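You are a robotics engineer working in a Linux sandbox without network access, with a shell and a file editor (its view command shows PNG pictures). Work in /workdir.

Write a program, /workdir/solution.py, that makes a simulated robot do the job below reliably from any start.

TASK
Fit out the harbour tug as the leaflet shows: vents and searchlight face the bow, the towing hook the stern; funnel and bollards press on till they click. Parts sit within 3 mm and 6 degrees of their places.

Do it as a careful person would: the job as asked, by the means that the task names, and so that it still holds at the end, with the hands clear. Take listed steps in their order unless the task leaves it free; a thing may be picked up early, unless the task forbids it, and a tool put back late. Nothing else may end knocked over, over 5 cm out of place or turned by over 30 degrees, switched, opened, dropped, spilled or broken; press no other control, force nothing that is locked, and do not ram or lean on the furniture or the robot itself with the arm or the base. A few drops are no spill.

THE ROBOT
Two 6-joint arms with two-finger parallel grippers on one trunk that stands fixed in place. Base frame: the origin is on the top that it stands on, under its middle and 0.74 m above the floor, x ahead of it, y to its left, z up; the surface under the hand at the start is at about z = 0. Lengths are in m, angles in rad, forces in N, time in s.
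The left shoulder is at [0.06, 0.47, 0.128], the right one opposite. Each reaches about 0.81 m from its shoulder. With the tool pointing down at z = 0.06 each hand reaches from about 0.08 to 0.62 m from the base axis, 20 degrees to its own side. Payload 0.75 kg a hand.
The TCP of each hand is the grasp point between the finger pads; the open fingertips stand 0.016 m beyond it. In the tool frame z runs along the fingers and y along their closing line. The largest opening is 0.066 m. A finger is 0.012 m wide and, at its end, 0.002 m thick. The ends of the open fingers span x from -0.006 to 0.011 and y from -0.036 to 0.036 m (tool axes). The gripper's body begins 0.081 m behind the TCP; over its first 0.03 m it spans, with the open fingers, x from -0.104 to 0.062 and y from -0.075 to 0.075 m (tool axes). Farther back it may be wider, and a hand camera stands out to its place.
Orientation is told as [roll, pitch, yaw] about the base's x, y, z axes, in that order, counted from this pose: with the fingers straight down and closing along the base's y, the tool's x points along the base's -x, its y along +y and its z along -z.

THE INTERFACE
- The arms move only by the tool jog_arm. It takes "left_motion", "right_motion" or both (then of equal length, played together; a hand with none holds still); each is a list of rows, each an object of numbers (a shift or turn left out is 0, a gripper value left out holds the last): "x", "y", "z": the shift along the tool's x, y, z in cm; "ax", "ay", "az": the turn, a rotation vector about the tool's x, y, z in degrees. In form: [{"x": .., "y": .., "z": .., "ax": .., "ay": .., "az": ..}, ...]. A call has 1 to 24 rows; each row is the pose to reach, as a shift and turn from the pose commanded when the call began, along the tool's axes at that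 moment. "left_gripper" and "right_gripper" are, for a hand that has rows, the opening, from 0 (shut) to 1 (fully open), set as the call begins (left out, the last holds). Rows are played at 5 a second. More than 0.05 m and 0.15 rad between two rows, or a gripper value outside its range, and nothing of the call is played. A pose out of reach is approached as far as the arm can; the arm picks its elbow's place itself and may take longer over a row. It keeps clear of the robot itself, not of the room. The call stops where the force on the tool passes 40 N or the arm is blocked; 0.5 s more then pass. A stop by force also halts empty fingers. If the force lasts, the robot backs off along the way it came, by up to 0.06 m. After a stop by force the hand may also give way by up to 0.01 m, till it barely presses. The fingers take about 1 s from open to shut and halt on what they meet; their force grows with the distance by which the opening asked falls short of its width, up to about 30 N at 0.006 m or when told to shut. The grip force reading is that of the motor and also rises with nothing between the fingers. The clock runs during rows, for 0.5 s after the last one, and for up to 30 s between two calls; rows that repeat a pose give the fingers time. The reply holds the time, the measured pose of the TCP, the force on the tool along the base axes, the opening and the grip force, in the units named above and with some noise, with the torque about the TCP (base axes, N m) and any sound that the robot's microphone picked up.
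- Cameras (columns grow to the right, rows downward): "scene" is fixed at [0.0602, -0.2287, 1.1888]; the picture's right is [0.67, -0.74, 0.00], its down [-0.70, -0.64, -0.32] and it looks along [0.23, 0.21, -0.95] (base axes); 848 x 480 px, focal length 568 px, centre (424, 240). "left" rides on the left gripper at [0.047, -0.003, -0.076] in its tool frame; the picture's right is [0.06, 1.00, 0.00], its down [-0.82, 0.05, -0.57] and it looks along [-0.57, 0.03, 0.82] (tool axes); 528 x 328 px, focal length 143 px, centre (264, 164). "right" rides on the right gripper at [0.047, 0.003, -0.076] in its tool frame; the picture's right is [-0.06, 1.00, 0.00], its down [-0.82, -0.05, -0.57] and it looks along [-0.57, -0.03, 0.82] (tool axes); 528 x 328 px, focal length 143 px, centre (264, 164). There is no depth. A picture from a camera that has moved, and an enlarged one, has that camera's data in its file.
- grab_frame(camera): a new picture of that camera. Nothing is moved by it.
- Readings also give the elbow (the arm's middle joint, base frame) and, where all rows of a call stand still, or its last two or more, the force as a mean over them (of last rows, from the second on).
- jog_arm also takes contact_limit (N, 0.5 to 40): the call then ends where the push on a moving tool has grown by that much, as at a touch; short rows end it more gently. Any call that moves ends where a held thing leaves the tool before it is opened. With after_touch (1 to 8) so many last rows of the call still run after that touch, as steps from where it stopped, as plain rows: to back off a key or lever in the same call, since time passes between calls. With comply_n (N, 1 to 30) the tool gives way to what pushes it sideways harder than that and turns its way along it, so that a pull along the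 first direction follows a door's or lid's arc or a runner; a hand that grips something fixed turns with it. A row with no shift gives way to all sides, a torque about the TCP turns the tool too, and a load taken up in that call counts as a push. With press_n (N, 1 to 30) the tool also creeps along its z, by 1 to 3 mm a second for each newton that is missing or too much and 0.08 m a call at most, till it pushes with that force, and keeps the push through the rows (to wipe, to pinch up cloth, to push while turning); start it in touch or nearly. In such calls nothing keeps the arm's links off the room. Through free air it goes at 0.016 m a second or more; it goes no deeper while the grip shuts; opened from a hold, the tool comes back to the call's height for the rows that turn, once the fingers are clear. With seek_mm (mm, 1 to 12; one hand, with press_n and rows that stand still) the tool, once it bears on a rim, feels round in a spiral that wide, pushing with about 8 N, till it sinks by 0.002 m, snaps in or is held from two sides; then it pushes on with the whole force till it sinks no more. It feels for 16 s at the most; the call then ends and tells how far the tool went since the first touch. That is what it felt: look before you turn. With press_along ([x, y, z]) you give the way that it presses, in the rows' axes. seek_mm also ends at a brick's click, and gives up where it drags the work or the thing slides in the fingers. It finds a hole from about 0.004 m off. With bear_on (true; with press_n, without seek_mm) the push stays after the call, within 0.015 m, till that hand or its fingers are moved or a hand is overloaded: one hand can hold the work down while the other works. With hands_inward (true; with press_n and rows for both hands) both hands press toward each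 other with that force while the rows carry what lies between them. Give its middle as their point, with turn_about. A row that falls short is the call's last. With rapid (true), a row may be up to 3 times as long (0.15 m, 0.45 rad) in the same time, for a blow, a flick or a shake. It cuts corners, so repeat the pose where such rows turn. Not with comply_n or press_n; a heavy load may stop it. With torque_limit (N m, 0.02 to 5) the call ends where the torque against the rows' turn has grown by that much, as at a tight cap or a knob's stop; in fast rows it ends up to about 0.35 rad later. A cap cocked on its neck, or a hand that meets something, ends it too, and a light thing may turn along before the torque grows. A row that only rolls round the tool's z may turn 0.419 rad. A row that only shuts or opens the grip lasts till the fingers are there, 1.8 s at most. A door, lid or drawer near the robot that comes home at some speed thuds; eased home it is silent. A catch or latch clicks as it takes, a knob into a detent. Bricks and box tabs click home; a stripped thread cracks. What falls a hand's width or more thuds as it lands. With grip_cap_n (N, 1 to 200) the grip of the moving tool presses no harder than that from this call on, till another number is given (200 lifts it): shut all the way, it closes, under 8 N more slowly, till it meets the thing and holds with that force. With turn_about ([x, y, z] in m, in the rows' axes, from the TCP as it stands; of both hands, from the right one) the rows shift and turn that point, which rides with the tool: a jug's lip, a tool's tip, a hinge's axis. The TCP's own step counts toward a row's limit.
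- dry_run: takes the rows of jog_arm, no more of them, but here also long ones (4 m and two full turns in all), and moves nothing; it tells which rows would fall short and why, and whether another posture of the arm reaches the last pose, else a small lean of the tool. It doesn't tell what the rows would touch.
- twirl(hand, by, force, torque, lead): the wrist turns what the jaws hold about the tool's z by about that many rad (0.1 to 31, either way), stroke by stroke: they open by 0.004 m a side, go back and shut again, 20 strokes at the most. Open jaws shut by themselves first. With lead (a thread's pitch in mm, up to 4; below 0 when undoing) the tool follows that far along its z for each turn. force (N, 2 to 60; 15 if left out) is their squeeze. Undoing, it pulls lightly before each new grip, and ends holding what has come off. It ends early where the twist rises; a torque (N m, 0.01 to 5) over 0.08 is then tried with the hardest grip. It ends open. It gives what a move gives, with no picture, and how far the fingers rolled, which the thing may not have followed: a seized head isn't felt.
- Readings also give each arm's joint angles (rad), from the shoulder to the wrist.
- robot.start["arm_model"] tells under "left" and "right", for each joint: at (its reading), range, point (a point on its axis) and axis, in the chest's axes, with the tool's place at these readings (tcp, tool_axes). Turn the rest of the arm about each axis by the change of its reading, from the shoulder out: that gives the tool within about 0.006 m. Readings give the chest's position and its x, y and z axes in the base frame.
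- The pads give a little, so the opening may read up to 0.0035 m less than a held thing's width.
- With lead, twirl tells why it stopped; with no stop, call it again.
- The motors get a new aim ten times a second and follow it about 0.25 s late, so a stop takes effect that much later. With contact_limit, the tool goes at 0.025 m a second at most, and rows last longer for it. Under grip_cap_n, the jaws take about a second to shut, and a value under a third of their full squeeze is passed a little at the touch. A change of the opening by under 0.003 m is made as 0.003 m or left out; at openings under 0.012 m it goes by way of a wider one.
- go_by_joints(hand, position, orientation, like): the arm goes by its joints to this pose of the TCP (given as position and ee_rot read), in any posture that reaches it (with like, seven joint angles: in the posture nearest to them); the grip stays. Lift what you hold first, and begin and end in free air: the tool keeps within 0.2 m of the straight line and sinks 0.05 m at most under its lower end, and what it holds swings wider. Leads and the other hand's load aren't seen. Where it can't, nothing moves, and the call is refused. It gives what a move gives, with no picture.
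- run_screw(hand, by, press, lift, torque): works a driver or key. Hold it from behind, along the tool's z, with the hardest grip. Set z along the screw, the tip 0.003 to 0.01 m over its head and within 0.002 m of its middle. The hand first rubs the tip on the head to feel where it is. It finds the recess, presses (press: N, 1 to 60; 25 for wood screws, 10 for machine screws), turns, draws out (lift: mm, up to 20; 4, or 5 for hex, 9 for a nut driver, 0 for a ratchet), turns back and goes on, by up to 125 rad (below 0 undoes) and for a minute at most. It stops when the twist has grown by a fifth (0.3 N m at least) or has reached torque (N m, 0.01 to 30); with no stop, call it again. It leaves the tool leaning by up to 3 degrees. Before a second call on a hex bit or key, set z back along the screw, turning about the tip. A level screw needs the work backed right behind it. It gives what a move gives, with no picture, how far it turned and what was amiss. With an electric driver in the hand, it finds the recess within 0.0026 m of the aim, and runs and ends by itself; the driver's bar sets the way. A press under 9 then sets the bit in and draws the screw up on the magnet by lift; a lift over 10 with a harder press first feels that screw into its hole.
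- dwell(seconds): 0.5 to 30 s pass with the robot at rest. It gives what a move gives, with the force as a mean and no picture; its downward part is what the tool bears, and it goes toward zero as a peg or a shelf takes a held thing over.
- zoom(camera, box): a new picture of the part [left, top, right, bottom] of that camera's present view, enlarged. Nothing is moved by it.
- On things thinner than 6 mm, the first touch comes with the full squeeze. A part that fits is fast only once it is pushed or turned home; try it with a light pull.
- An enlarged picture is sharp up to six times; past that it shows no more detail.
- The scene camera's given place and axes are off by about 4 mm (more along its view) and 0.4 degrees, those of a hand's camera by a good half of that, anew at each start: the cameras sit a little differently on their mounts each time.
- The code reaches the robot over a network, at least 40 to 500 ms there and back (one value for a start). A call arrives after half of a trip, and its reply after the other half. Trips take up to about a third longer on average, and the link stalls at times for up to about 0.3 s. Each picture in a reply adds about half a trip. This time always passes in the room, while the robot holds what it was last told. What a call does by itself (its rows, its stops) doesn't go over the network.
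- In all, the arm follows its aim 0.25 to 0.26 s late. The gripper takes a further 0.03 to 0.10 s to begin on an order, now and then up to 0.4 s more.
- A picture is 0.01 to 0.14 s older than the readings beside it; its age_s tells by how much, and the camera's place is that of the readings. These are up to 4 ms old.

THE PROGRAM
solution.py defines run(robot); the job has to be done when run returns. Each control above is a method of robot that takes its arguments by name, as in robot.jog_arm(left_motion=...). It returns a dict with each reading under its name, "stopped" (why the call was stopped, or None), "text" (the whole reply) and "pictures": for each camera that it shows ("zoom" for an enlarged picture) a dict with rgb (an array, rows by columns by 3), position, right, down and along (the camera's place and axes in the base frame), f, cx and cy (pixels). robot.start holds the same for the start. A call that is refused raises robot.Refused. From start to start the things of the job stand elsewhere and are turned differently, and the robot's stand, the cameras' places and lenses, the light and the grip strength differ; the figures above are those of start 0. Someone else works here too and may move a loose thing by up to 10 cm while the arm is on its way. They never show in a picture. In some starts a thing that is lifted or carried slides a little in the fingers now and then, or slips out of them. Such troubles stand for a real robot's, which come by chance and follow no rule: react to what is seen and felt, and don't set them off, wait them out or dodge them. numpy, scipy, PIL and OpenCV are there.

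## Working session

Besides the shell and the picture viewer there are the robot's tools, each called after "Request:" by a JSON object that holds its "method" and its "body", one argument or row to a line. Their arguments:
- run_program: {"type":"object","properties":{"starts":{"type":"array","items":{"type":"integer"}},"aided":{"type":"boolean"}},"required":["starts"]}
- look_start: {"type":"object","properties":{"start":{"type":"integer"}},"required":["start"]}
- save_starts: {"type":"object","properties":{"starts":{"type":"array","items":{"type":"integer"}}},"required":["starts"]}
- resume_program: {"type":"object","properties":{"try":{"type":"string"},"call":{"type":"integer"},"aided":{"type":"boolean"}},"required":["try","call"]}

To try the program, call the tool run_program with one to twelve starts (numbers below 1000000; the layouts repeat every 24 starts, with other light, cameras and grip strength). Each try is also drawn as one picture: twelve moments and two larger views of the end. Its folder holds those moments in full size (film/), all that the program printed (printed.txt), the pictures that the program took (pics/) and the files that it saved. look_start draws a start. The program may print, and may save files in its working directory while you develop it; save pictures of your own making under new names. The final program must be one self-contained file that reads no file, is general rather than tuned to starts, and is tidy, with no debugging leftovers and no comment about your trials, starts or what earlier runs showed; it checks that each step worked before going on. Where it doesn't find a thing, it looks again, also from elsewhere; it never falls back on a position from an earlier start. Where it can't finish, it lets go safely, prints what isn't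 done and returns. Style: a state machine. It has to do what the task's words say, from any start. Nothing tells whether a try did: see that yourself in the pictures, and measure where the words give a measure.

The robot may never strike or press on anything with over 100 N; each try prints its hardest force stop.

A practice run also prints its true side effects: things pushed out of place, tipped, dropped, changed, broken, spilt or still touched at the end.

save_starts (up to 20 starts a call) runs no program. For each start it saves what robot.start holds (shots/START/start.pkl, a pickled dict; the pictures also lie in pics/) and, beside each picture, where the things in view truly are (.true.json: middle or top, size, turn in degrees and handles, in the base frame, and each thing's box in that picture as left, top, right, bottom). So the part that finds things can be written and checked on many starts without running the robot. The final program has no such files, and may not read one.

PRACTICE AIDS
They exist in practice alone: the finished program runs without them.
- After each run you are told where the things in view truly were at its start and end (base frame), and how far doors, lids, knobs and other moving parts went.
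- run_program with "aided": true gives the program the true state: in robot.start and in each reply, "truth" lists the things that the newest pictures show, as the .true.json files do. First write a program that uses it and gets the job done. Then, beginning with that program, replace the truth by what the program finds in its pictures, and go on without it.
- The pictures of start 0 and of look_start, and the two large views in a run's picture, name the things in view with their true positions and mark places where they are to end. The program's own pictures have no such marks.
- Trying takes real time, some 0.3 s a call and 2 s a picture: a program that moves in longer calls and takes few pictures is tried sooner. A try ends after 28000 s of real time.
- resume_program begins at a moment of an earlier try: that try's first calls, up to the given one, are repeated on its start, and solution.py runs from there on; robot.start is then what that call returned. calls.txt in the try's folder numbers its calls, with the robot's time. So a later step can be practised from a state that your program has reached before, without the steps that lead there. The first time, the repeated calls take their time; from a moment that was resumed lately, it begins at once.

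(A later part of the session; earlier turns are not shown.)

View /workdir/t1.png

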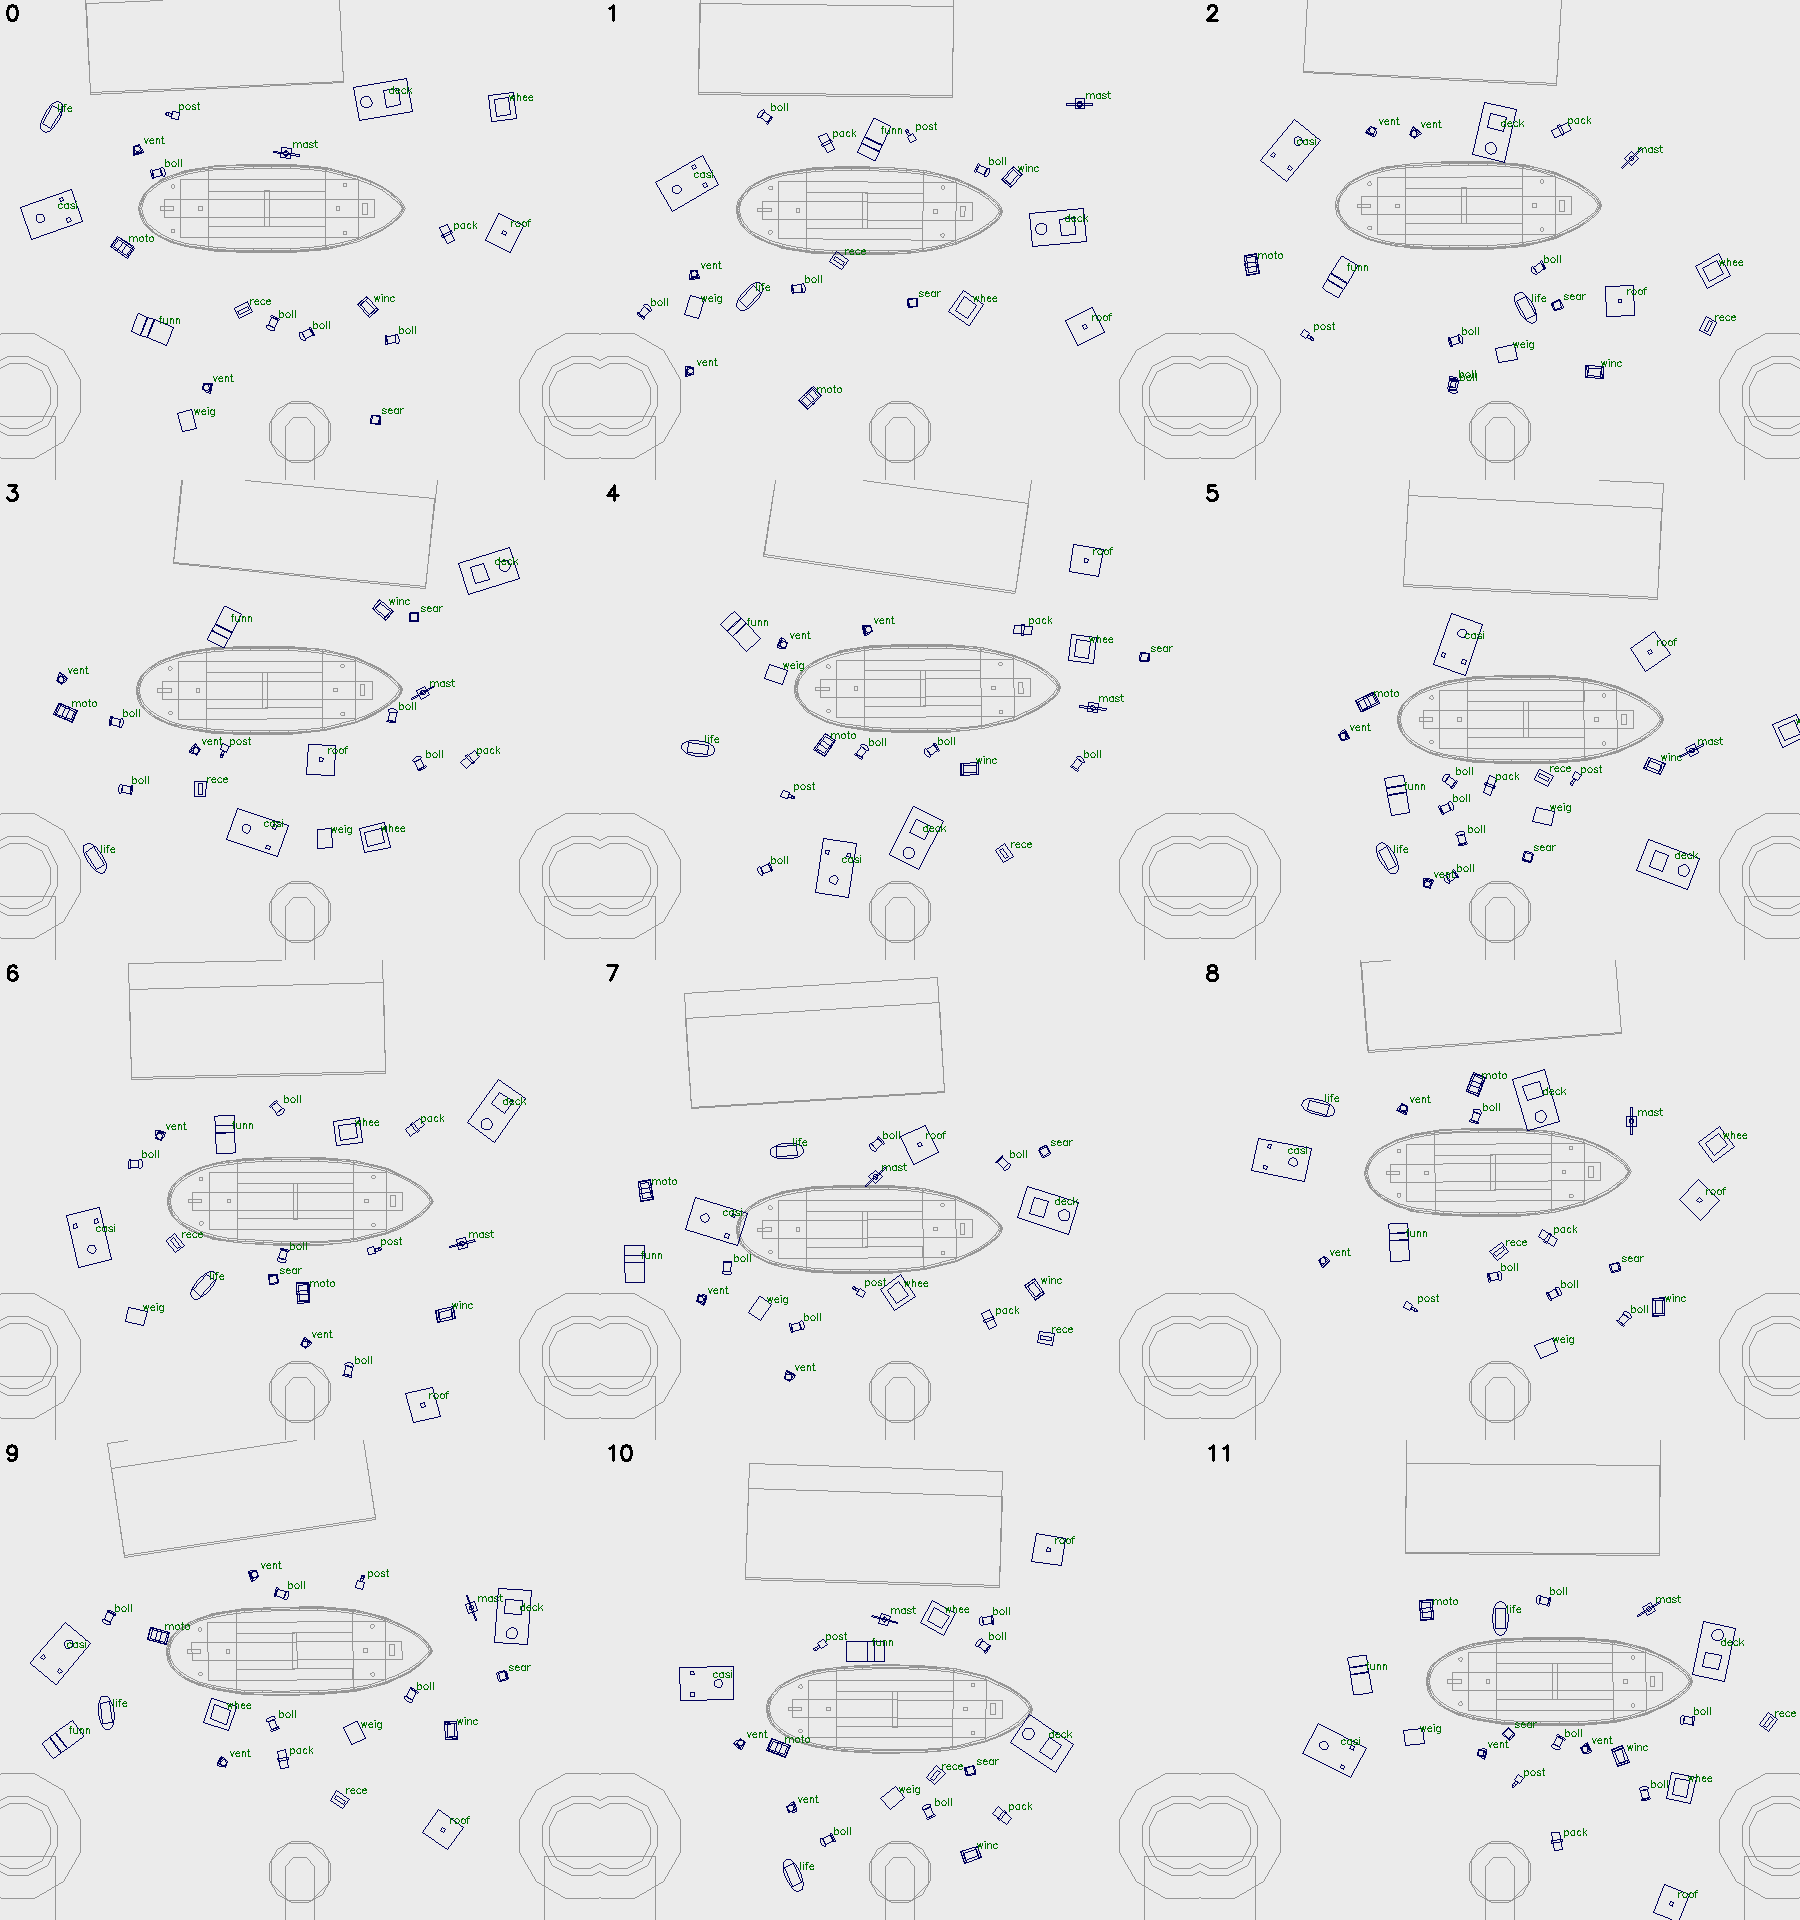

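```bash
cd /workdir && ls -la . src dev && wc -l src/*.py
```

```text
.:
total 24124
drwxr-xr-x  8 agent agent     4096 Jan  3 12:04 .
drwxr-xr-x 22 root  root      4096 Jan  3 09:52 ..
drwxr-xr-x  2 agent agent     4096 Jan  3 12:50 dev
-rw-r--r--  1 agent agent  2964105 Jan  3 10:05 m1.png
drwxr-xr-x  2 agent agent     4096 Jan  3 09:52 pics
drwxr-xr-x 41 agent agent     4096 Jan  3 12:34 runs
drwxr-xr-x 14 agent agent     4096 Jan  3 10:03 shots
-rw-r--r--  1 agent agent   119134 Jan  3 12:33 solution.py
drwxr-xr-x  2 agent agent     4096 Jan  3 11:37 src
drwxr-xr-x  3 agent agent     4096 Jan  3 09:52 start0
-rw-r--r--  1 agent agent   223626 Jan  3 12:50 t1.png
-rw-r--r--  1 agent agent  2082802 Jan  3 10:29 t2.png
-rw-r--r--  1 agent agent  3579966 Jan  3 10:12 t3.png
-rw-r--r--  1 agent agent  3870664 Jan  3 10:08 t_leaf.png
-rw-r--r--  1 agent agent 11811520 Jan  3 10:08 t_mos.png

dev:
total 6492
drwxr-xr-x 2 agent agent    4096 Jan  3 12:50 .
drwxr-xr-x 8 agent agent    4096 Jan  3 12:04 ..
-rw-r--r-- 1 agent agent     278 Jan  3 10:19 T7.pkl
-rw-r--r-- 1 agent agent     655 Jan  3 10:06 base0.py
-rw-r--r-- 1 agent agent    2470 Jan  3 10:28 bundle.py
-rw-r--r-- 1 agent agent    1590 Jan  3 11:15 c1.py
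-rw-r--r-- 1 agent agent    1688 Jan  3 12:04 ck.py
-rw-r--r-- 1 agent agent  604863 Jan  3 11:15 col.pkl
-rw-r--r-- 1 agent agent    1066 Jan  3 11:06 common.py
-rw-r--r-- 1 agent agent    1711 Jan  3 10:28 f0.py
-rw-r--r-- 1 agent agent    1529 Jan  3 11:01 f1.py
-rw-r--r-- 1 agent agent    1585 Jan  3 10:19 h0.py
-rw-r--r-- 1 agent agent   10292 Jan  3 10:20 h1.pkl
-rw-r--r-- 1 agent agent     534 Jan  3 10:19 h1.py
-rw-r--r-- 1 agent agent   12606 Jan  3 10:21 h2.pkl
-rw-r--r-- 1 agent agent     717 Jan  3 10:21 h2.py
-rw-r--r-- 1 agent agent    1449 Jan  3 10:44 h3.py
-rw-r--r-- 1 agent agent   18484 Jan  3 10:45 h4.pkl
-rw-r--r-- 1 agent agent    2430 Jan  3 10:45 h4.py
-rw-r--r-- 1 agent agent    1264 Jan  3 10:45 h5.py
-rw-r--r-- 1 agent agent    3044 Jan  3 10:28 hullp.py
-rw-r--r-- 1 agent agent     437 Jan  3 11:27 i1.py
-rw-r--r-- 1 agent agent    1530 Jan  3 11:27 i2.py
-rw-r--r-- 1 agent agent    1535 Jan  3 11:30 i3.py
-rw-r--r-- 1 agent agent     971 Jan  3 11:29 i4.py
-rw-r--r-- 1 agent agent    1601 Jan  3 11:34 j1.py
-rw-r--r-- 1 agent agent    1438 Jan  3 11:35 j2.py
-rw-r--r-- 1 agent agent    1551 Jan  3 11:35 j3.py
-rw-r--r-- 1 agent agent     687 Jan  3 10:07 k0.py
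-rw-r--r-- 1 agent agent    2847 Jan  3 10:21 k1.py
-rw-r--r-- 1 agent agent    1065 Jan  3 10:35 k2.py
-rw-r--r-- 1 agent agent    2937 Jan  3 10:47 k3.py
-rw-r--r-- 1 agent agent     242 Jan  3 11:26 k4.py
-rw-r--r-- 1 agent agent     717 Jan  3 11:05 kinds0.py
-rw-r--r-- 1 agent agent     758 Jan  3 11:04 l1.py
-rw-r--r-- 1 agent agent     987 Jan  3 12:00 lib.py
-rw-r--r-- 1 agent agent    5152 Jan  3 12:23 log.py
-rw-r--r-- 1 agent agent    1025 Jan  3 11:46 m1.py
-rw-r--r-- 1 agent agent     511 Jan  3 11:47 m2.py
-rw-r--r-- 1 agent agent     632 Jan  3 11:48 m3.py
-rwxr-xr-x 1 agent agent     119 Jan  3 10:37 mk.sh
-rw-r--r-- 1 agent agent     958 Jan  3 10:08 mos.py
-rw-r--r-- 1 agent agent 4953531 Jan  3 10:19 mos7.pkl
-rw-r--r-- 1 agent agent    1151 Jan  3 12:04 off.py
-rw-r--r-- 1 agent agent     989 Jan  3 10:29 p1.py
-rw-r--r-- 1 agent agent     409 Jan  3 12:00 p2.py
-rw-r--r-- 1 agent agent    7018 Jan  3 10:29 partsp.py
-rw-r--r-- 1 agent agent    1538 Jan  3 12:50 plan_view.py
-rw-r--r-- 1 agent agent    2740 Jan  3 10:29 pp.pkl
-rw-r--r-- 1 agent agent     743 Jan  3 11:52 q1.py
-rw-r--r-- 1 agent agent    1036 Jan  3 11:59 q2.py
-rw-r--r-- 1 agent agent    1789 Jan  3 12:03 q3.py
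-rw-r--r-- 1 agent agent     647 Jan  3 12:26 q4.py
-rw-r--r-- 1 agent agent    2664 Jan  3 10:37 rA.py
-rw-r--r-- 1 agent agent    1178 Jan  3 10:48 rB.py
-rw-r--r-- 1 agent agent    1861 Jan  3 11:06 rC.py
-rw-r--r-- 1 agent agent     697 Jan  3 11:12 rD.py
-rw-r--r-- 1 agent agent     245 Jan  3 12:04 rE.py
-rw-r--r-- 1 agent agent    1235 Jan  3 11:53 rF.py
-rw-r--r-- 1 agent agent     863 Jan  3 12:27 rG.py
-rw-r--r-- 1 agent agent     450 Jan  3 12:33 rS.py
-rw-r--r-- 1 agent agent  738584 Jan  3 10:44 rail.npy
-rw-r--r-- 1 agent agent    2155 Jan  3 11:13 refit.py
-rw-r--r-- 1 agent agent      41 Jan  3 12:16 resume.txt
-rw-r--r-- 1 agent agent     441 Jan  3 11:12 s1.py
-rw-r--r-- 1 agent agent     850 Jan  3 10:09 sheet.py
-rw-r--r-- 1 agent agent     646 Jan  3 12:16 show.py
-rw-r--r-- 1 agent agent    4560 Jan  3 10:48 tmp_things.py
-rw-r--r-- 1 agent agent     354 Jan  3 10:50 v1.py
-rw-r--r-- 1 agent agent    1637 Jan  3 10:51 v2.py
-rw-r--r-- 1 agent agent    1427 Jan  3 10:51 v3.py
-rw-r--r-- 1 agent agent     650 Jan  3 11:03 v4.py
-rw-r--r-- 1 agent agent     484 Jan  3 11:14 v5.py
-rw-r--r-- 1 agent agent     159 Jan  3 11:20 v6.py
-rw-r--r-- 1 agent agent    3581 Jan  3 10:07 x0.py

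src:
total 136
drwxr-xr-x 2 agent agent  4096 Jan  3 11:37 .
drwxr-xr-x 8 agent agent  4096 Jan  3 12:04 ..
-rw-r--r-- 1 agent agent  2739 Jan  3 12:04 a_geom.py
-rw-r--r-- 1 agent agent 10488 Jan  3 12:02 b_shape.py
-rw-r--r-- 1 agent agent 11258 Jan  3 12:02 c_view.py
-rw-r--r-- 1 agent agent 12126 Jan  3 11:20 d_things.py
-rw-r--r-- 1 agent agent  8365 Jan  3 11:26 d_with_kit.py
-rw-r--r-- 1 agent agent 12015 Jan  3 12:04 e_arm.py
-rw-r--r-- 1 agent agent  5735 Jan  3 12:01 f_rig.py
-rw-r--r-- 1 agent agent 11772 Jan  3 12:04 g_site.py
-rw-r--r-- 1 agent agent  2990 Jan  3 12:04 h_moves.py
-rw-r--r-- 1 agent agent 14001 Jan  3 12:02 i_find.py
-rw-r--r-- 1 agent agent 11503 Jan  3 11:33 j_plan.py
-rw-r--r-- 1 agent agent 10540 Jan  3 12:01 k_job.py
   113 src/a_geom.py
   189 src/b_shape.py
   214 src/c_view.py
   217 src/d_things.py
   125 src/d_with_kit.py
   232 src/e_arm.py
   126 src/f_rig.py
   240 src/g_site.py
    72 src/h_moves.py
   250 src/i_find.py
   221 src/j_plan.py
   251 src/k_job.py
  2250 total
```

```bash
cd /workdir && cat src/a_geom.py src/b_shape.py src/c_view.py
```

```text
import itertools

import cv2
import numpy as np
from scipy.spatial import ConvexHull, cKDTree
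from scipy.spatial.transform import Rotation

# ---------------------------------------------------------------- geometry

MM = 1e-3
DEG = np.pi / 180
UP = np.array([0.0, 0.0, 1.0])


def unit(v):
    v = np.asarray(v, float)
    return v / np.maximum(np.linalg.norm(v, axis=-1, keepdims=True), 1e-12)


def rot_x(a):
    c, s = np.cos(a), np.sin(a)
    return np.array([[1, 0, 0], [0, c, -s], [0, s, c]])


def rot_y(a):
    c, s = np.cos(a), np.sin(a)
    return np.array([[c, 0, s], [0, 1, 0], [-s, 0, c]])


def rot_z(a):
    c, s = np.cos(a), np.sin(a)
    return np.array([[c, -s, 0], [s, c, 0], [0, 0, 1]])


def spin(axis, angles):
    """Rotation matrices about one coordinate axis."""
    i, j = (axis + 1) % 3, (axis + 2) % 3
    R = np.zeros(np.shape(angles) + (3, 3))
    R[..., axis, axis] = 1
    R[..., i, i] = R[..., j, j] = np.cos(angles)
    R[..., j, i] = np.sin(angles)
    R[..., i, j] = -R[..., j, i]
    return R


def frames(positions, axes):
    T = np.zeros(np.broadcast_shapes(np.shape(positions)[:-1], np.shape(axes)[:-2]) + (4, 4))
    T[..., :3, :3], T[..., :3, 3], T[..., 3, 3] = axes, positions, 1
    return T


def frame(position=(0, 0, 0), axes=None):
    """A pose as a 4 x 4 matrix."""
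    T = np.eye(4)
    T[:3, 3] = position
    if axes is not None:
        T[:3, :3] = axes
    return T


def inverse(T):
    return frame(-T[:3, :3].T @ T[:3, 3], T[:3, :3].T)


def apply(T, points):
    return np.asarray(points) @ T[:3, :3].T + T[:3, 3]


def shifted(T, by):
    """The pose T moved by a vector of the outer frame."""
    return frame(T[:3, 3] + by, T[:3, :3])


def from_twist(twist):
    return frame(twist[:3], cv2.Rodrigues(np.array(twist[3:], float))[0])


def to_twist(T):
    return np.r_[T[:3, 3], Rotation.from_matrix(T[:3, :3]).as_rotvec()]


def gap(A, B):
    """Distance and angle between two poses."""
    twist = to_twist(inverse(A) @ B)
    return np.linalg.norm(twist[:3]), np.linalg.norm(twist[3:])


def blend(A, B, share):
    return A @ from_twist(to_twist(inverse(A) @ B) * share)


def skew(v):
    return np.array([[0, -v[2], v[1]], [v[2], 0, -v[0]], [-v[1], v[0], 0]])


def adjoint(T):
    """Carries a small twist from the inner frame of T to its outer frame."""
    R = T[:3, :3]
    return np.block([[R, skew(T[:3, 3]) @ R], [np.zeros((3, 3)), R]])


def spread(shift, turn):
    """Covariance of a twist from its deviations in mm and degrees."""
    return np.diag(np.r_[np.ones(3) * shift * MM, np.ones(3) * turn * DEG] ** 2)


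def heading(v):
    return np.arctan2(v[1], v[0])


def wrap(angle, period=2 * np.pi):
    return (angle + period / 2) % period - period / 2


# ---------------------------------------------------------------- shapes


def oblong(z, length, width, x=0.0, y=0.0):
    """A level rectangular ring, sizes in mm."""
    return np.array([[x + sx * length / 2, y + sy * width / 2, z]
                     for sx, sy in ((1, 1), (-1, 1), (-1, -1), (1, -1))])


def oval(z, length, width=None, x=0.0, y=0.0, sides=20):
    """A level round or elliptic ring, sizes in mm."""
    a = (np.arange(sides) + 0.5) * 2 * np.pi / sides
    grow = 0.5 + 0.8 / sides ** 2
    return np.c_[x + grow * length * np.cos(a), y + grow * (width or length) * np.sin(a), np.full(sides, z)]


def edge_rows(a, b, left, right, radius=0.0, crease=1.0, rim=1.0, tone=(0, 0, 0)):
    """Edges as rows: two ends, two face normals, rounding, weights as a crease and as a rim, colour step."""
    return np.c_[a, b, left, right, np.outer(np.ones(len(a)), [radius, 0, rim, *tone])] + np.outer(
        crease, np.arange(18) == 13)


class Solid:
    """A convex body lofted through rings (mm), with edges rounded by a radius."""

    def __init__(self, rings, colour=None, radius=0.0, place=None, crease=0.6):
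        rings = np.array(rings, float) * MM
        if place is not None:
            rings = apply(place, rings)
        self.colour, self.radius, self.corners = colour, radius * MM, rings.reshape(-1, 3)
        centre = self.corners.mean(0)
        after = np.roll(rings, -1, 1)
        cells = (rings[:-1] + after[:-1] + rings[1:] + after[1:]) / 4
        sides = unit(np.cross(after[1:] - rings[:-1], rings[1:] - after[:-1]))
        sides *= np.sign(((cells - centre) * sides).sum(-1, keepdims=True))
        ends = rings[[0, -1]].mean(1)
        caps = unit(np.cross(rings[[0, -1], 0] - ends, rings[[0, -1], 1] - ends))
        caps *= np.sign(((ends - centre) * caps).sum(-1, keepdims=True))
        self.normals = np.r_[sides.reshape(-1, 3), caps]
        self.offsets = (self.corners @ self.normals.T).max(0) + self.radius
        count = rings.shape[1]
        below = np.r_[np.tile(caps[0], (1, count, 1)), sides]
        above = np.r_[sides, np.tile(caps[1], (1, count, 1))]
        ends_a, ends_b, left, right = (
            np.r_[u.reshape(-1, 3), v.reshape(-1, 3)]
            for u, v in ((rings, rings[:-1]), (after, rings[1:]), (below, np.roll(sides, 1, 1)), (above, sides)))
        sharp = crease * ((left * right).sum(1) < np.cos(40 * DEG))
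        self.edges = edge_rows(ends_a, ends_b, left, right, self.radius, sharp)
        self.quads = np.stack([rings[:-1], after[:-1], after[1:], rings[1:]], 2).reshape(-1, 4, 3)
        self.rings, self.caps, self.sides = rings, caps, sides.reshape(-1, 3)

    def skin(self, pitch):
        """Points spread evenly over the surface, with their normals."""
        fans = [(np.broadcast_to(ring.mean(0), ring.shape), ring, np.roll(ring, -1, 0),
                 np.broadcast_to(cap, ring.shape)) for ring, cap in zip(self.rings[[0, -1]], self.caps)]
        fans += [(self.quads[:, 0], self.quads[:, k], self.quads[:, k + 1], self.sides) for k in (1, 2)]
        a, b, c, normal = (np.concatenate(part) for part in zip(*fans))
        area = np.cumsum(np.linalg.norm(np.cross(b - a, c - a), axis=1) / 2)
        index = np.arange(max(4, int(area[-1] / pitch ** 2))) + 0.5
        k = np.searchsorted(area, index / len(index) * area[-1])
        u, v = np.sqrt(index * 0.7548777 % 1)[:, None], (index * 0.5698403 % 1)[:, None]
        return a[k] + u * (b[k] - a[k]) + u * v * (c[k] - b[k]) + self.radius * normal[k], normal[k]


def block(length, width, bottom, top, colour=None, radius=0.0, x=0.0, y=0.0, **more):
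    return Solid([oblong(z, length - 2 * radius, width - 2 * radius, x, y) for z in (bottom + radius, top - radius)],
                 colour, radius, **more)


def turned(profile, colour=None, x=0.0, y=0.0, sides=20, **more):
    """A convex body of revolution from (height, diameter) pairs."""
    return Solid([oval(z, d, d, x, y, sides) for z, d in profile], colour, **more)


def drawn_lines(points, normal, other=None, **more):
    """Edge rows for a closed line (mm) on a face, or between two faces."""
    a = np.array(points, float) * MM
    left = np.broadcast_to(normal, a.shape)
    right = left if other is None else np.broadcast_to(other, a.shape)
    return edge_rows(a, np.roll(a, -1, 0), left, right, **more)


class Cover:
    """Convex bodies in one frame, which may hide things or stand in the way."""

    def __init__(self, placed):
        self.planes, low, high = [], [], []
        for solid, T in placed:
            normals, corners = solid.normals @ T[:3, :3].T, apply(T, solid.corners)
            self.planes.append(np.c_[normals, solid.offsets + normals @ T[:3, 3]].astype(np.float32))
            low.append(corners.min(0) - solid.radius)
            high.append(corners.max(0) + solid.radius)
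        self.low, self.high = np.reshape(low, (-1, 3)), np.reshape(high, (-1, 3))

    def hides(self, points, eye, margin=0.0, own=None):
        """Which of the points the eye can't see; own numbers the body that each point lies on."""
        hidden, sights = np.zeros(len(points), bool), np.float32(points - eye)
        centres, radii = (self.low + self.high) / 2 - eye, np.linalg.norm(self.high - self.low, axis=1) / 2 + margin
        grazing = np.sqrt(np.maximum((centres ** 2).sum(1) - radii ** 2, 0)) - (np.linalg.norm(centres, axis=1) < radii)
        passed = np.float32(centres) @ (sights / np.linalg.norm(sights, axis=1)[:, None]).T > np.float32(grazing)[:, None]
        if own is not None:
            passed &= own != np.arange(len(radii))[:, None]
        for k in np.nonzero(passed.any(1))[0]:
            rays = np.nonzero(passed[k] & ~hidden)[0]
            normals, limit = self.planes[k][:, :3], self.planes[k][:, 3:] + np.float32(margin)
            near = normals @ points[rays].T.astype(np.float32) - limit
            drop = near - (normals @ eye[:, None].astype(np.float32) - limit)
            falling = drop > 0
            cross = near / np.where(falling, drop, np.minimum(drop, -1e-9))
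            enter, leave = np.where(falling, cross, 0).max(0, initial=0), np.where(falling, 1, cross).min(0, initial=1)
            hidden[rays] = enter < leave
        return hidden

    def distance(self, points, most):
        """At least how far each point is from the bodies, told up to most."""
        distance = np.full(len(points), most, np.float32)
        points = np.ascontiguousarray(points.T, np.float32)
        for k in np.nonzero(((self.low - most < points.max(1)) & (self.high + most > points.min(1))).all(1))[0]:
            boxed = np.maximum(self.low[k, :, None] - points, points - self.high[k, :, None]).max(0)
            near = np.nonzero(boxed < distance)[0]
            planed = (self.planes[k][:, :3] @ points[:, near] - self.planes[k][:, 3:]).max(0)
            distance[near] = np.minimum(distance[near], np.maximum(planed, boxed[near]))
        return distance


class Model:
    """A rigid thing made of solids, of lines drawn on them, and of bulk whose edges aren't looked for."""

    def __init__(self, solids, lines=(), bulk=()):
        self.solids = list(solids) + list(bulk)
        self.edges = np.concatenate([s.edges for s in solids] + list(lines))
        self.owner = np.full(len(self.edges), -1)
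        own = [k for k, s in enumerate(solids) for _ in s.edges]
        self.owner[:len(own)] = own
        self.cover = Cover(self.placed(np.eye(4)))
        self.low, self.high = self.cover.low.min(0), self.cover.high.max(0)
        self.centre, self.size = (self.low + self.high) / 2, self.high - self.low
        self.box = np.array([[x, y, z] for x in (0, 1) for y in (0, 1) for z in (0, 1)]) * self.size + self.low
        skins = [s.skin(max(np.sort(self.size)[1] / 12, 1.8 * MM)) for s in self.solids]
        points, normals = (np.concatenate(part) for part in zip(*skins))
        outer = self.cover.distance(points + 0.3 * MM * normals, MM) > 0
        self.points, self.normals = points[outer], normals[outer]
        self.bearer = np.concatenate([np.full(len(p), k) for k, (p, _) in enumerate(skins)])[outer]
        self.colours = np.array([s.colour or "" for s in self.solids])[self.bearer]

    def placed(self, T):
        return [(solid, T) for solid in self.solids]

    def edge_samples(self, eye, step):
        """Edge numbers, shares along them and weights of the edge points that face the eye."""
        e = self.edges
        sight = eye - (e[:, 0:3] + e[:, 3:6]) / 2
        length = np.linalg.norm(np.cross(e[:, 3:6] - e[:, 0:3], sight), axis=1) / (sight ** 2).sum(1)
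        sight = unit(sight)
        a, b = (sight * e[:, 6:9]).sum(1), (sight * e[:, 9:12]).sum(1)
        weight = np.where((a > 0) != (b > 0), e[:, 14], e[:, 13] * (np.minimum(a, b) > 0.12))
        shown = np.nonzero(weight > 0)[0]
        if not len(shown):
            return shown, np.zeros(0), np.zeros(0)
        total = np.cumsum(length[shown])
        at = np.arange(step / 2, total[-1], step)
        k = np.searchsorted(total, at)
        return shown[k], 1 - (total[k] - at) / length[shown[k]], weight[shown[k]]

    def edge_points(self, eye, index, share):
        """Places and directions of edge samples, with the rounding as seen from the eye."""
        e = self.edges[index]
        way = unit(e[:, 3:6] - e[:, 0:3])
        points = e[:, 0:3] + share[:, None] * (e[:, 3:6] - e[:, 0:3])
        sight, out = eye - points, unit(e[:, 6:9] + e[:, 9:12])
        rim = ((sight * e[:, 6:9]).sum(1) > 0) != ((sight * e[:, 9:12]).sum(1) > 0)
        across = unit(np.cross(way, sight))
        across *= np.sign((across * out).sum(1, keepdims=True))
        return points + e[:, 12:13] * np.where(rim[:, None], across, out), way

    def outline(self, eye, step):
        """The visible edge points, their directions and weights, and which samples they are."""
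        index, share, weight = self.edge_samples(eye, step)
        points, way = self.edge_points(eye, index, share)
        keep = ~self.cover.hides(points, eye, -0.25 * MM, self.owner[index])
        return points[keep], way[keep], weight[keep], index[keep], share[keep]

    def surface(self, eye):
        """The visible surface points that have a colour, and their colours."""
        keep = ((unit(eye - self.points) * self.normals).sum(1) > 0.3) & (self.colours != "")
        keep[keep] = ~self.cover.hides(self.points[keep], eye, 0.2 * MM, self.bearer[keep])
        return self.points[keep], self.colours[keep]


# ---------------------------------------------------------------- pictures and fitting


class Camera:
    """The geometry of a picture: the camera's pose, and what blocks its sight, in some frame."""

    def __init__(self, picture, pose=None, blockers=()):
        self.f, self.centre = picture["f"], np.array([picture["cx"], picture["cy"]]) - 0.5
        self.shape = np.array(np.shape(picture["rgb"])[1::-1])
        self.told = camera_pose(picture)
        self.put(self.told if pose is None else pose, blockers)

    def put(self, pose, blockers=()):
        self.pose, self.blockers = pose, Cover(list(blockers))
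        return self

    def pixels(self, points):
        """Pixel places of points in the camera's own frame."""
        return self.f * points[..., :2] / np.maximum(points[..., 2:], 1e-3) + self.centre

    def project(self, points):
        return self.pixels(apply(inverse(self.pose), points))

    def rays(self, pixels):
        flat = (np.asarray(pixels, float) - self.centre) / self.f
        return np.concatenate([flat, np.ones_like(flat[..., :1])], -1) @ self.pose[:3, :3].T

    def on_level(self, pixels, z):
        rays = self.rays(pixels)
        return self.pose[:3, 3] + rays * (z - self.pose[2, 3]) / np.minimum(rays[..., 2:], -1e-3)

    def frames(self, points, border=4):
        """Which of the points lie within the picture."""
        local = apply(inverse(self.pose), points)
        at = self.pixels(local)
        return (local[:, 2] > 0.02) & (at > border).all(1) & (at < self.shape - 1 - border).all(1)

    def sees(self, points, margin=1.0 * MM, border=4):
        seen = self.frames(points, border)
        seen[seen] = ~self.blockers.hides(points[seen], self.pose[:3, 3], margin)
        return seen

    def outline(self, model, T, step, blocked=True):
        """The model's edge points that this view shows, with their places and normals in the picture."""
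        local = inverse(self.pose) @ T
        found = model.outline(inverse(local)[:3, 3], step / self.f)
        keep = self.sees(apply(T, found[0])) if blocked else slice(None)
        points, way, weight, index, share = (part[keep] for part in found)
        at = self.pixels(apply(local, points))
        along = unit(self.pixels(apply(local, points + 0.1 * MM * way)) - at)
        return Trace(points, at, along[:, ::-1] * [1, -1], weight, model.edges[index, 15:], local, index, share)


class View(Camera):
    """A picture, with the edges in it."""

    def __init__(self, picture, pose=None, blockers=()):
        super().__init__(picture, pose, blockers)
        self.rgb, self.fields = np.asarray(picture["rgb"]), {}
        self.image = cv2.GaussianBlur(self.rgb.astype(np.float32), (0, 0), 0.8)
        self.slope = [cv2.Sobel(self.image, cv2.CV_32F, dx, 1 - dx, scale=1 / 8) for dx in (1, 0)]
        self.level = cv2.GaussianBlur(self.image @ np.full(3, 1 / 3, np.float32), (0, 0), 2.5) + 25

    def crossings(self, trace, reach):
        """Offsets and strengths of the picture's edges along the normals of a trace."""
        steps = np.arange(-reach - 1, reach + 2, dtype=np.float32)
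        grid = (trace.at[:, None] + steps[:, None] * trace.normal[:, None]).astype(np.float32)
        gx, gy, level = (cv2.remap(layer, grid, None, cv2.INTER_LINEAR, borderMode=cv2.BORDER_REPLICATE)
                         for layer in (*self.slope, self.level))
        nx, ny = (trace.normal[:, k, None, None].astype(np.float32) for k in (0, 1))
        rise = gx * nx + gy * ny
        toned = np.maximum((rise * trace.tone[:, None]).sum(2), 0)
        across = np.where(trace.tone.any(1)[:, None], toned, np.sqrt((rise ** 2).mean(2)))
        along = np.sqrt(((gx * ny - gy * nx) ** 2).mean(2))
        a, b, c = across[:, :-2], across[:, 1:-1], across[:, 2:]
        offset = steps[1:-1] + np.clip(0.5 * (a - c) / np.minimum(a - 2 * b + c, -1e-6), -0.5, 0.5)
        contrast = np.maximum(b - 1.5 * along[:, 1:-1] - 0.3, 0) / level[:, 1:-1]
        strength = (b >= a) * (b > c) * contrast ** 2 / (contrast ** 2 + 0.02 ** 2)
        best = np.argsort(-strength, 1)[:, :5]
        return np.take_along_axis(offset, best, 1), np.take_along_axis(strength, best, 1)

    def edge_field(self, blur):
        """For eight directions, how well (in per cent) an edge of that direction is met within about blur pixels."""
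        if not self.fields:
            gx, gy = self.slope
            thirds = np.full(3, 1 / 3, np.float32)
            c, s = (gx * gx - gy * gy) @ thirds, (2 * gx * gy) @ thirds
            size = np.sqrt(np.hypot(c, s))
            contrast = np.maximum(size - 0.8 * cv2.blur(size, (11, 11)) - 0.3, 0) / self.level
            strength = 100 * contrast ** 2 / (contrast ** 2 + 0.02 ** 2) / np.maximum(size ** 2, 1e-6)
            turns = np.arange(8, dtype=np.float32) * np.float32(np.pi / 4)
            self.fields[0] = [np.uint8(np.maximum(2 * (c * np.cos(a) + s * np.sin(a)) - size ** 2, 0) * strength + 0.5)
                              for a in turns]
        if blur not in self.fields:
            disc = cv2.getStructuringElement(cv2.MORPH_ELLIPSE, (2 * (blur // 2) + 1,) * 2)
            self.fields[blur] = np.int8([cv2.GaussianBlur(cv2.dilate(layer, disc), (0, 0), 0.3 + blur / 3)
                                         for layer in self.fields[0]])
        return self.fields[blur]

    def look_up(self, layers, which, points):
        """Values of picture layers at points (x, y, z) of the camera's frame; 0 outside the picture."""
        x, y, z = points
        scale = np.float32(self.f) / np.maximum(z, 1e-3)
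        column, row = ((flat * scale + np.float32(middle + 0.5)).astype(np.int32) for flat, middle in zip((x, y), self.centre))
        width, height = map(int, self.shape)
        inside = (column >= 0) & (column < width) & (row >= 0) & (row < height)
        return layers.take(np.int32(which) * (width * height) + row * width + column, mode="clip") * inside

    def edge_scores(self, trace, moves, blur):
        """The support for a trace after each of the moves, which are given in the camera's frame."""
        points = np.float32(np.c_[apply(trace.local, trace.points), np.ones(len(trace.at))].T)
        moved = np.float32(moves[:, :3].swapaxes(0, 1)) @ points
        return self.look_up(self.edge_field(blur), trace.directions(), moved) @ trace.shares() / 100

    def jacobian(self, trace):
        """How the edge points move along their normals with a twist of the thing."""
        P = apply(trace.local, trace.points)
        pull = np.c_[trace.normal, -(trace.normal * P[:, :2]).sum(1) / P[:, 2]] * (self.f / P[:, 2:])
        pull = pull @ trace.local[:3, :3]
        return np.c_[pull, np.cross(trace.points, pull)]


class Trace:
    """Edge points of a model as one view shows them."""

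    def __init__(self, points, at, normal, weight, tone, local, index, share):
        self.points, self.at, self.normal, self.weight, self.tone = points, at, normal, weight, tone
        self.local, self.index, self.share = local, index, share

    def shares(self):
        return np.float32(self.weight / self.weight.sum())

    def directions(self):
        return np.rint(np.arctan2(self.normal[:, 1], self.normal[:, 0]) / (np.pi / 8)).astype(int) % 8


class Fit:
    """A fitted pose with its covariance and the share of the outline that the picture bears out."""

    def __init__(self, pose, cov, support=0.0, count=0, info=None):
        self.pose, self.cov, self.support, self.count, self.info = pose, cov, support, count, info
        self.score = support


def camera_pose(picture):
    axes = np.array([picture["right"], picture["down"], picture["along"]]).T
    u, _, v = np.linalg.svd(axes)
    return frame(picture["position"], u @ v)


def refine(model, views, start, cov, reaches=(8, 4, 3), step=4.0, prior=None):
    """Draws a model's edges onto those of the pictures; cov is the doubt about the prior pose."""
    T, prior = start, start if prior is None else prior
    stiffness = np.linalg.inv(cov)
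    fit = Fit(T, cov)
    for reach in reaches:
        traces = [(view, view.outline(model, T, step)) for view in views]
        traces = [(view, trace) for view, trace in traces if len(trace.at) > 3]
        if not traces:
            return Fit(T, cov)
        found = [view.crossings(trace, max(reach, 3)) for view, trace in traces]
        offset, strength = (np.concatenate(part) for part in zip(*found))
        J = np.concatenate([view.jacobian(trace) for view, trace in traces])
        weight = np.concatenate([trace.weight for _, trace in traces])
        away, twist = to_twist(inverse(prior) @ T), np.zeros(6)
        for width in np.geomspace(reach / 2, max(reach / 5, 0.7), 6):
            likely = strength * np.exp(-0.5 * ((offset - (J @ twist)[:, None]) / width) ** 2)
            total = likely.sum(1)
            aim = (likely * offset).sum(1) / np.maximum(total, 1e-9)
            trust = weight * total / (total + 0.2) * min(1, step / 12) / width ** 2
            info = (J.T * trust) @ J
            twist = np.linalg.solve(info + stiffness, (J.T * trust) @ aim - stiffness @ away)
        T = T @ from_twist(twist)
        near = (strength * np.exp(-0.5 * ((offset - (J @ twist)[:, None]) / 1.2) ** 2)).max(1)
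        fit = Fit(T, np.linalg.inv(info + stiffness), weight @ near / weight.sum(), len(weight), info)
    return fit


def guesses(model, view, T, cov, budget=6000, keep=3):
    """The poses, within the doubt about T, at which the model's edges meet most of the picture's."""
    trace = view.outline(model, T, 4.0)
    if len(trace.at) > 160:
        trace = view.outline(model, T, len(trace.at) / 35)
    if len(trace.at) < 8:
        return [], 0.0
    root = np.linalg.cholesky(cov)
    pull = view.jacobian(trace) @ root
    power, ways = np.linalg.eigh(pull.T @ pull / len(pull))
    sways, ways = np.sqrt(np.maximum(power[:1:-1], 1e-9)), root @ ways[:, :1:-1]
    step = 2.0
    while np.prod(2 * (3 * sways // step) + 1) > 2 * budget:
        step *= 1.2
    grid = np.stack(np.meshgrid(*[np.arange(-(3 * s // step), 3 * s // step + 1) * step / s for s in sways]), -1)
    grid = grid.reshape(-1, len(sways))
    grid = grid[np.linalg.norm(grid, axis=1) < 3.3]
    twists = grid @ ways.T
    moves = frames(twists[:, :3], Rotation.from_rotvec(twists[:, 3:]).as_matrix())
    scores = view.edge_scores(trace, trace.local @ moves @ inverse(trace.local), 2 * int(0.8 * step + 0.5) + 1)
    scores = scores - 0.006 * (grid ** 2).sum(1)
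    found = []
    while len(found) < keep and scores.max() > (0.8 * found[0][0] if found else -1):
        k = scores.argmax()
        found.append((scores[k], T @ moves[k]))
        scores[np.linalg.norm((grid - grid[k]) * sways, axis=1) < 2.5 * step] = -2
    return [(score, pose) for score, pose in found], step


def locate(model, view, T, cov, step=4.0, budget=6000):
    """Fits a model near the pose T, searching as widely as the doubt about it asks."""
    found, coarse = guesses(model, view, T, cov, budget)
    reaches = [int(reach) for reach in np.geomspace(max(2.5 * coarse, 6), 3, 3 + (coarse > 3))]
    fits = [refine(model, [view], pose, cov, reaches, step, T) for _, pose in found]
    return max(fits, key=lambda fit: fit.support, default=Fit(T, cov))
```

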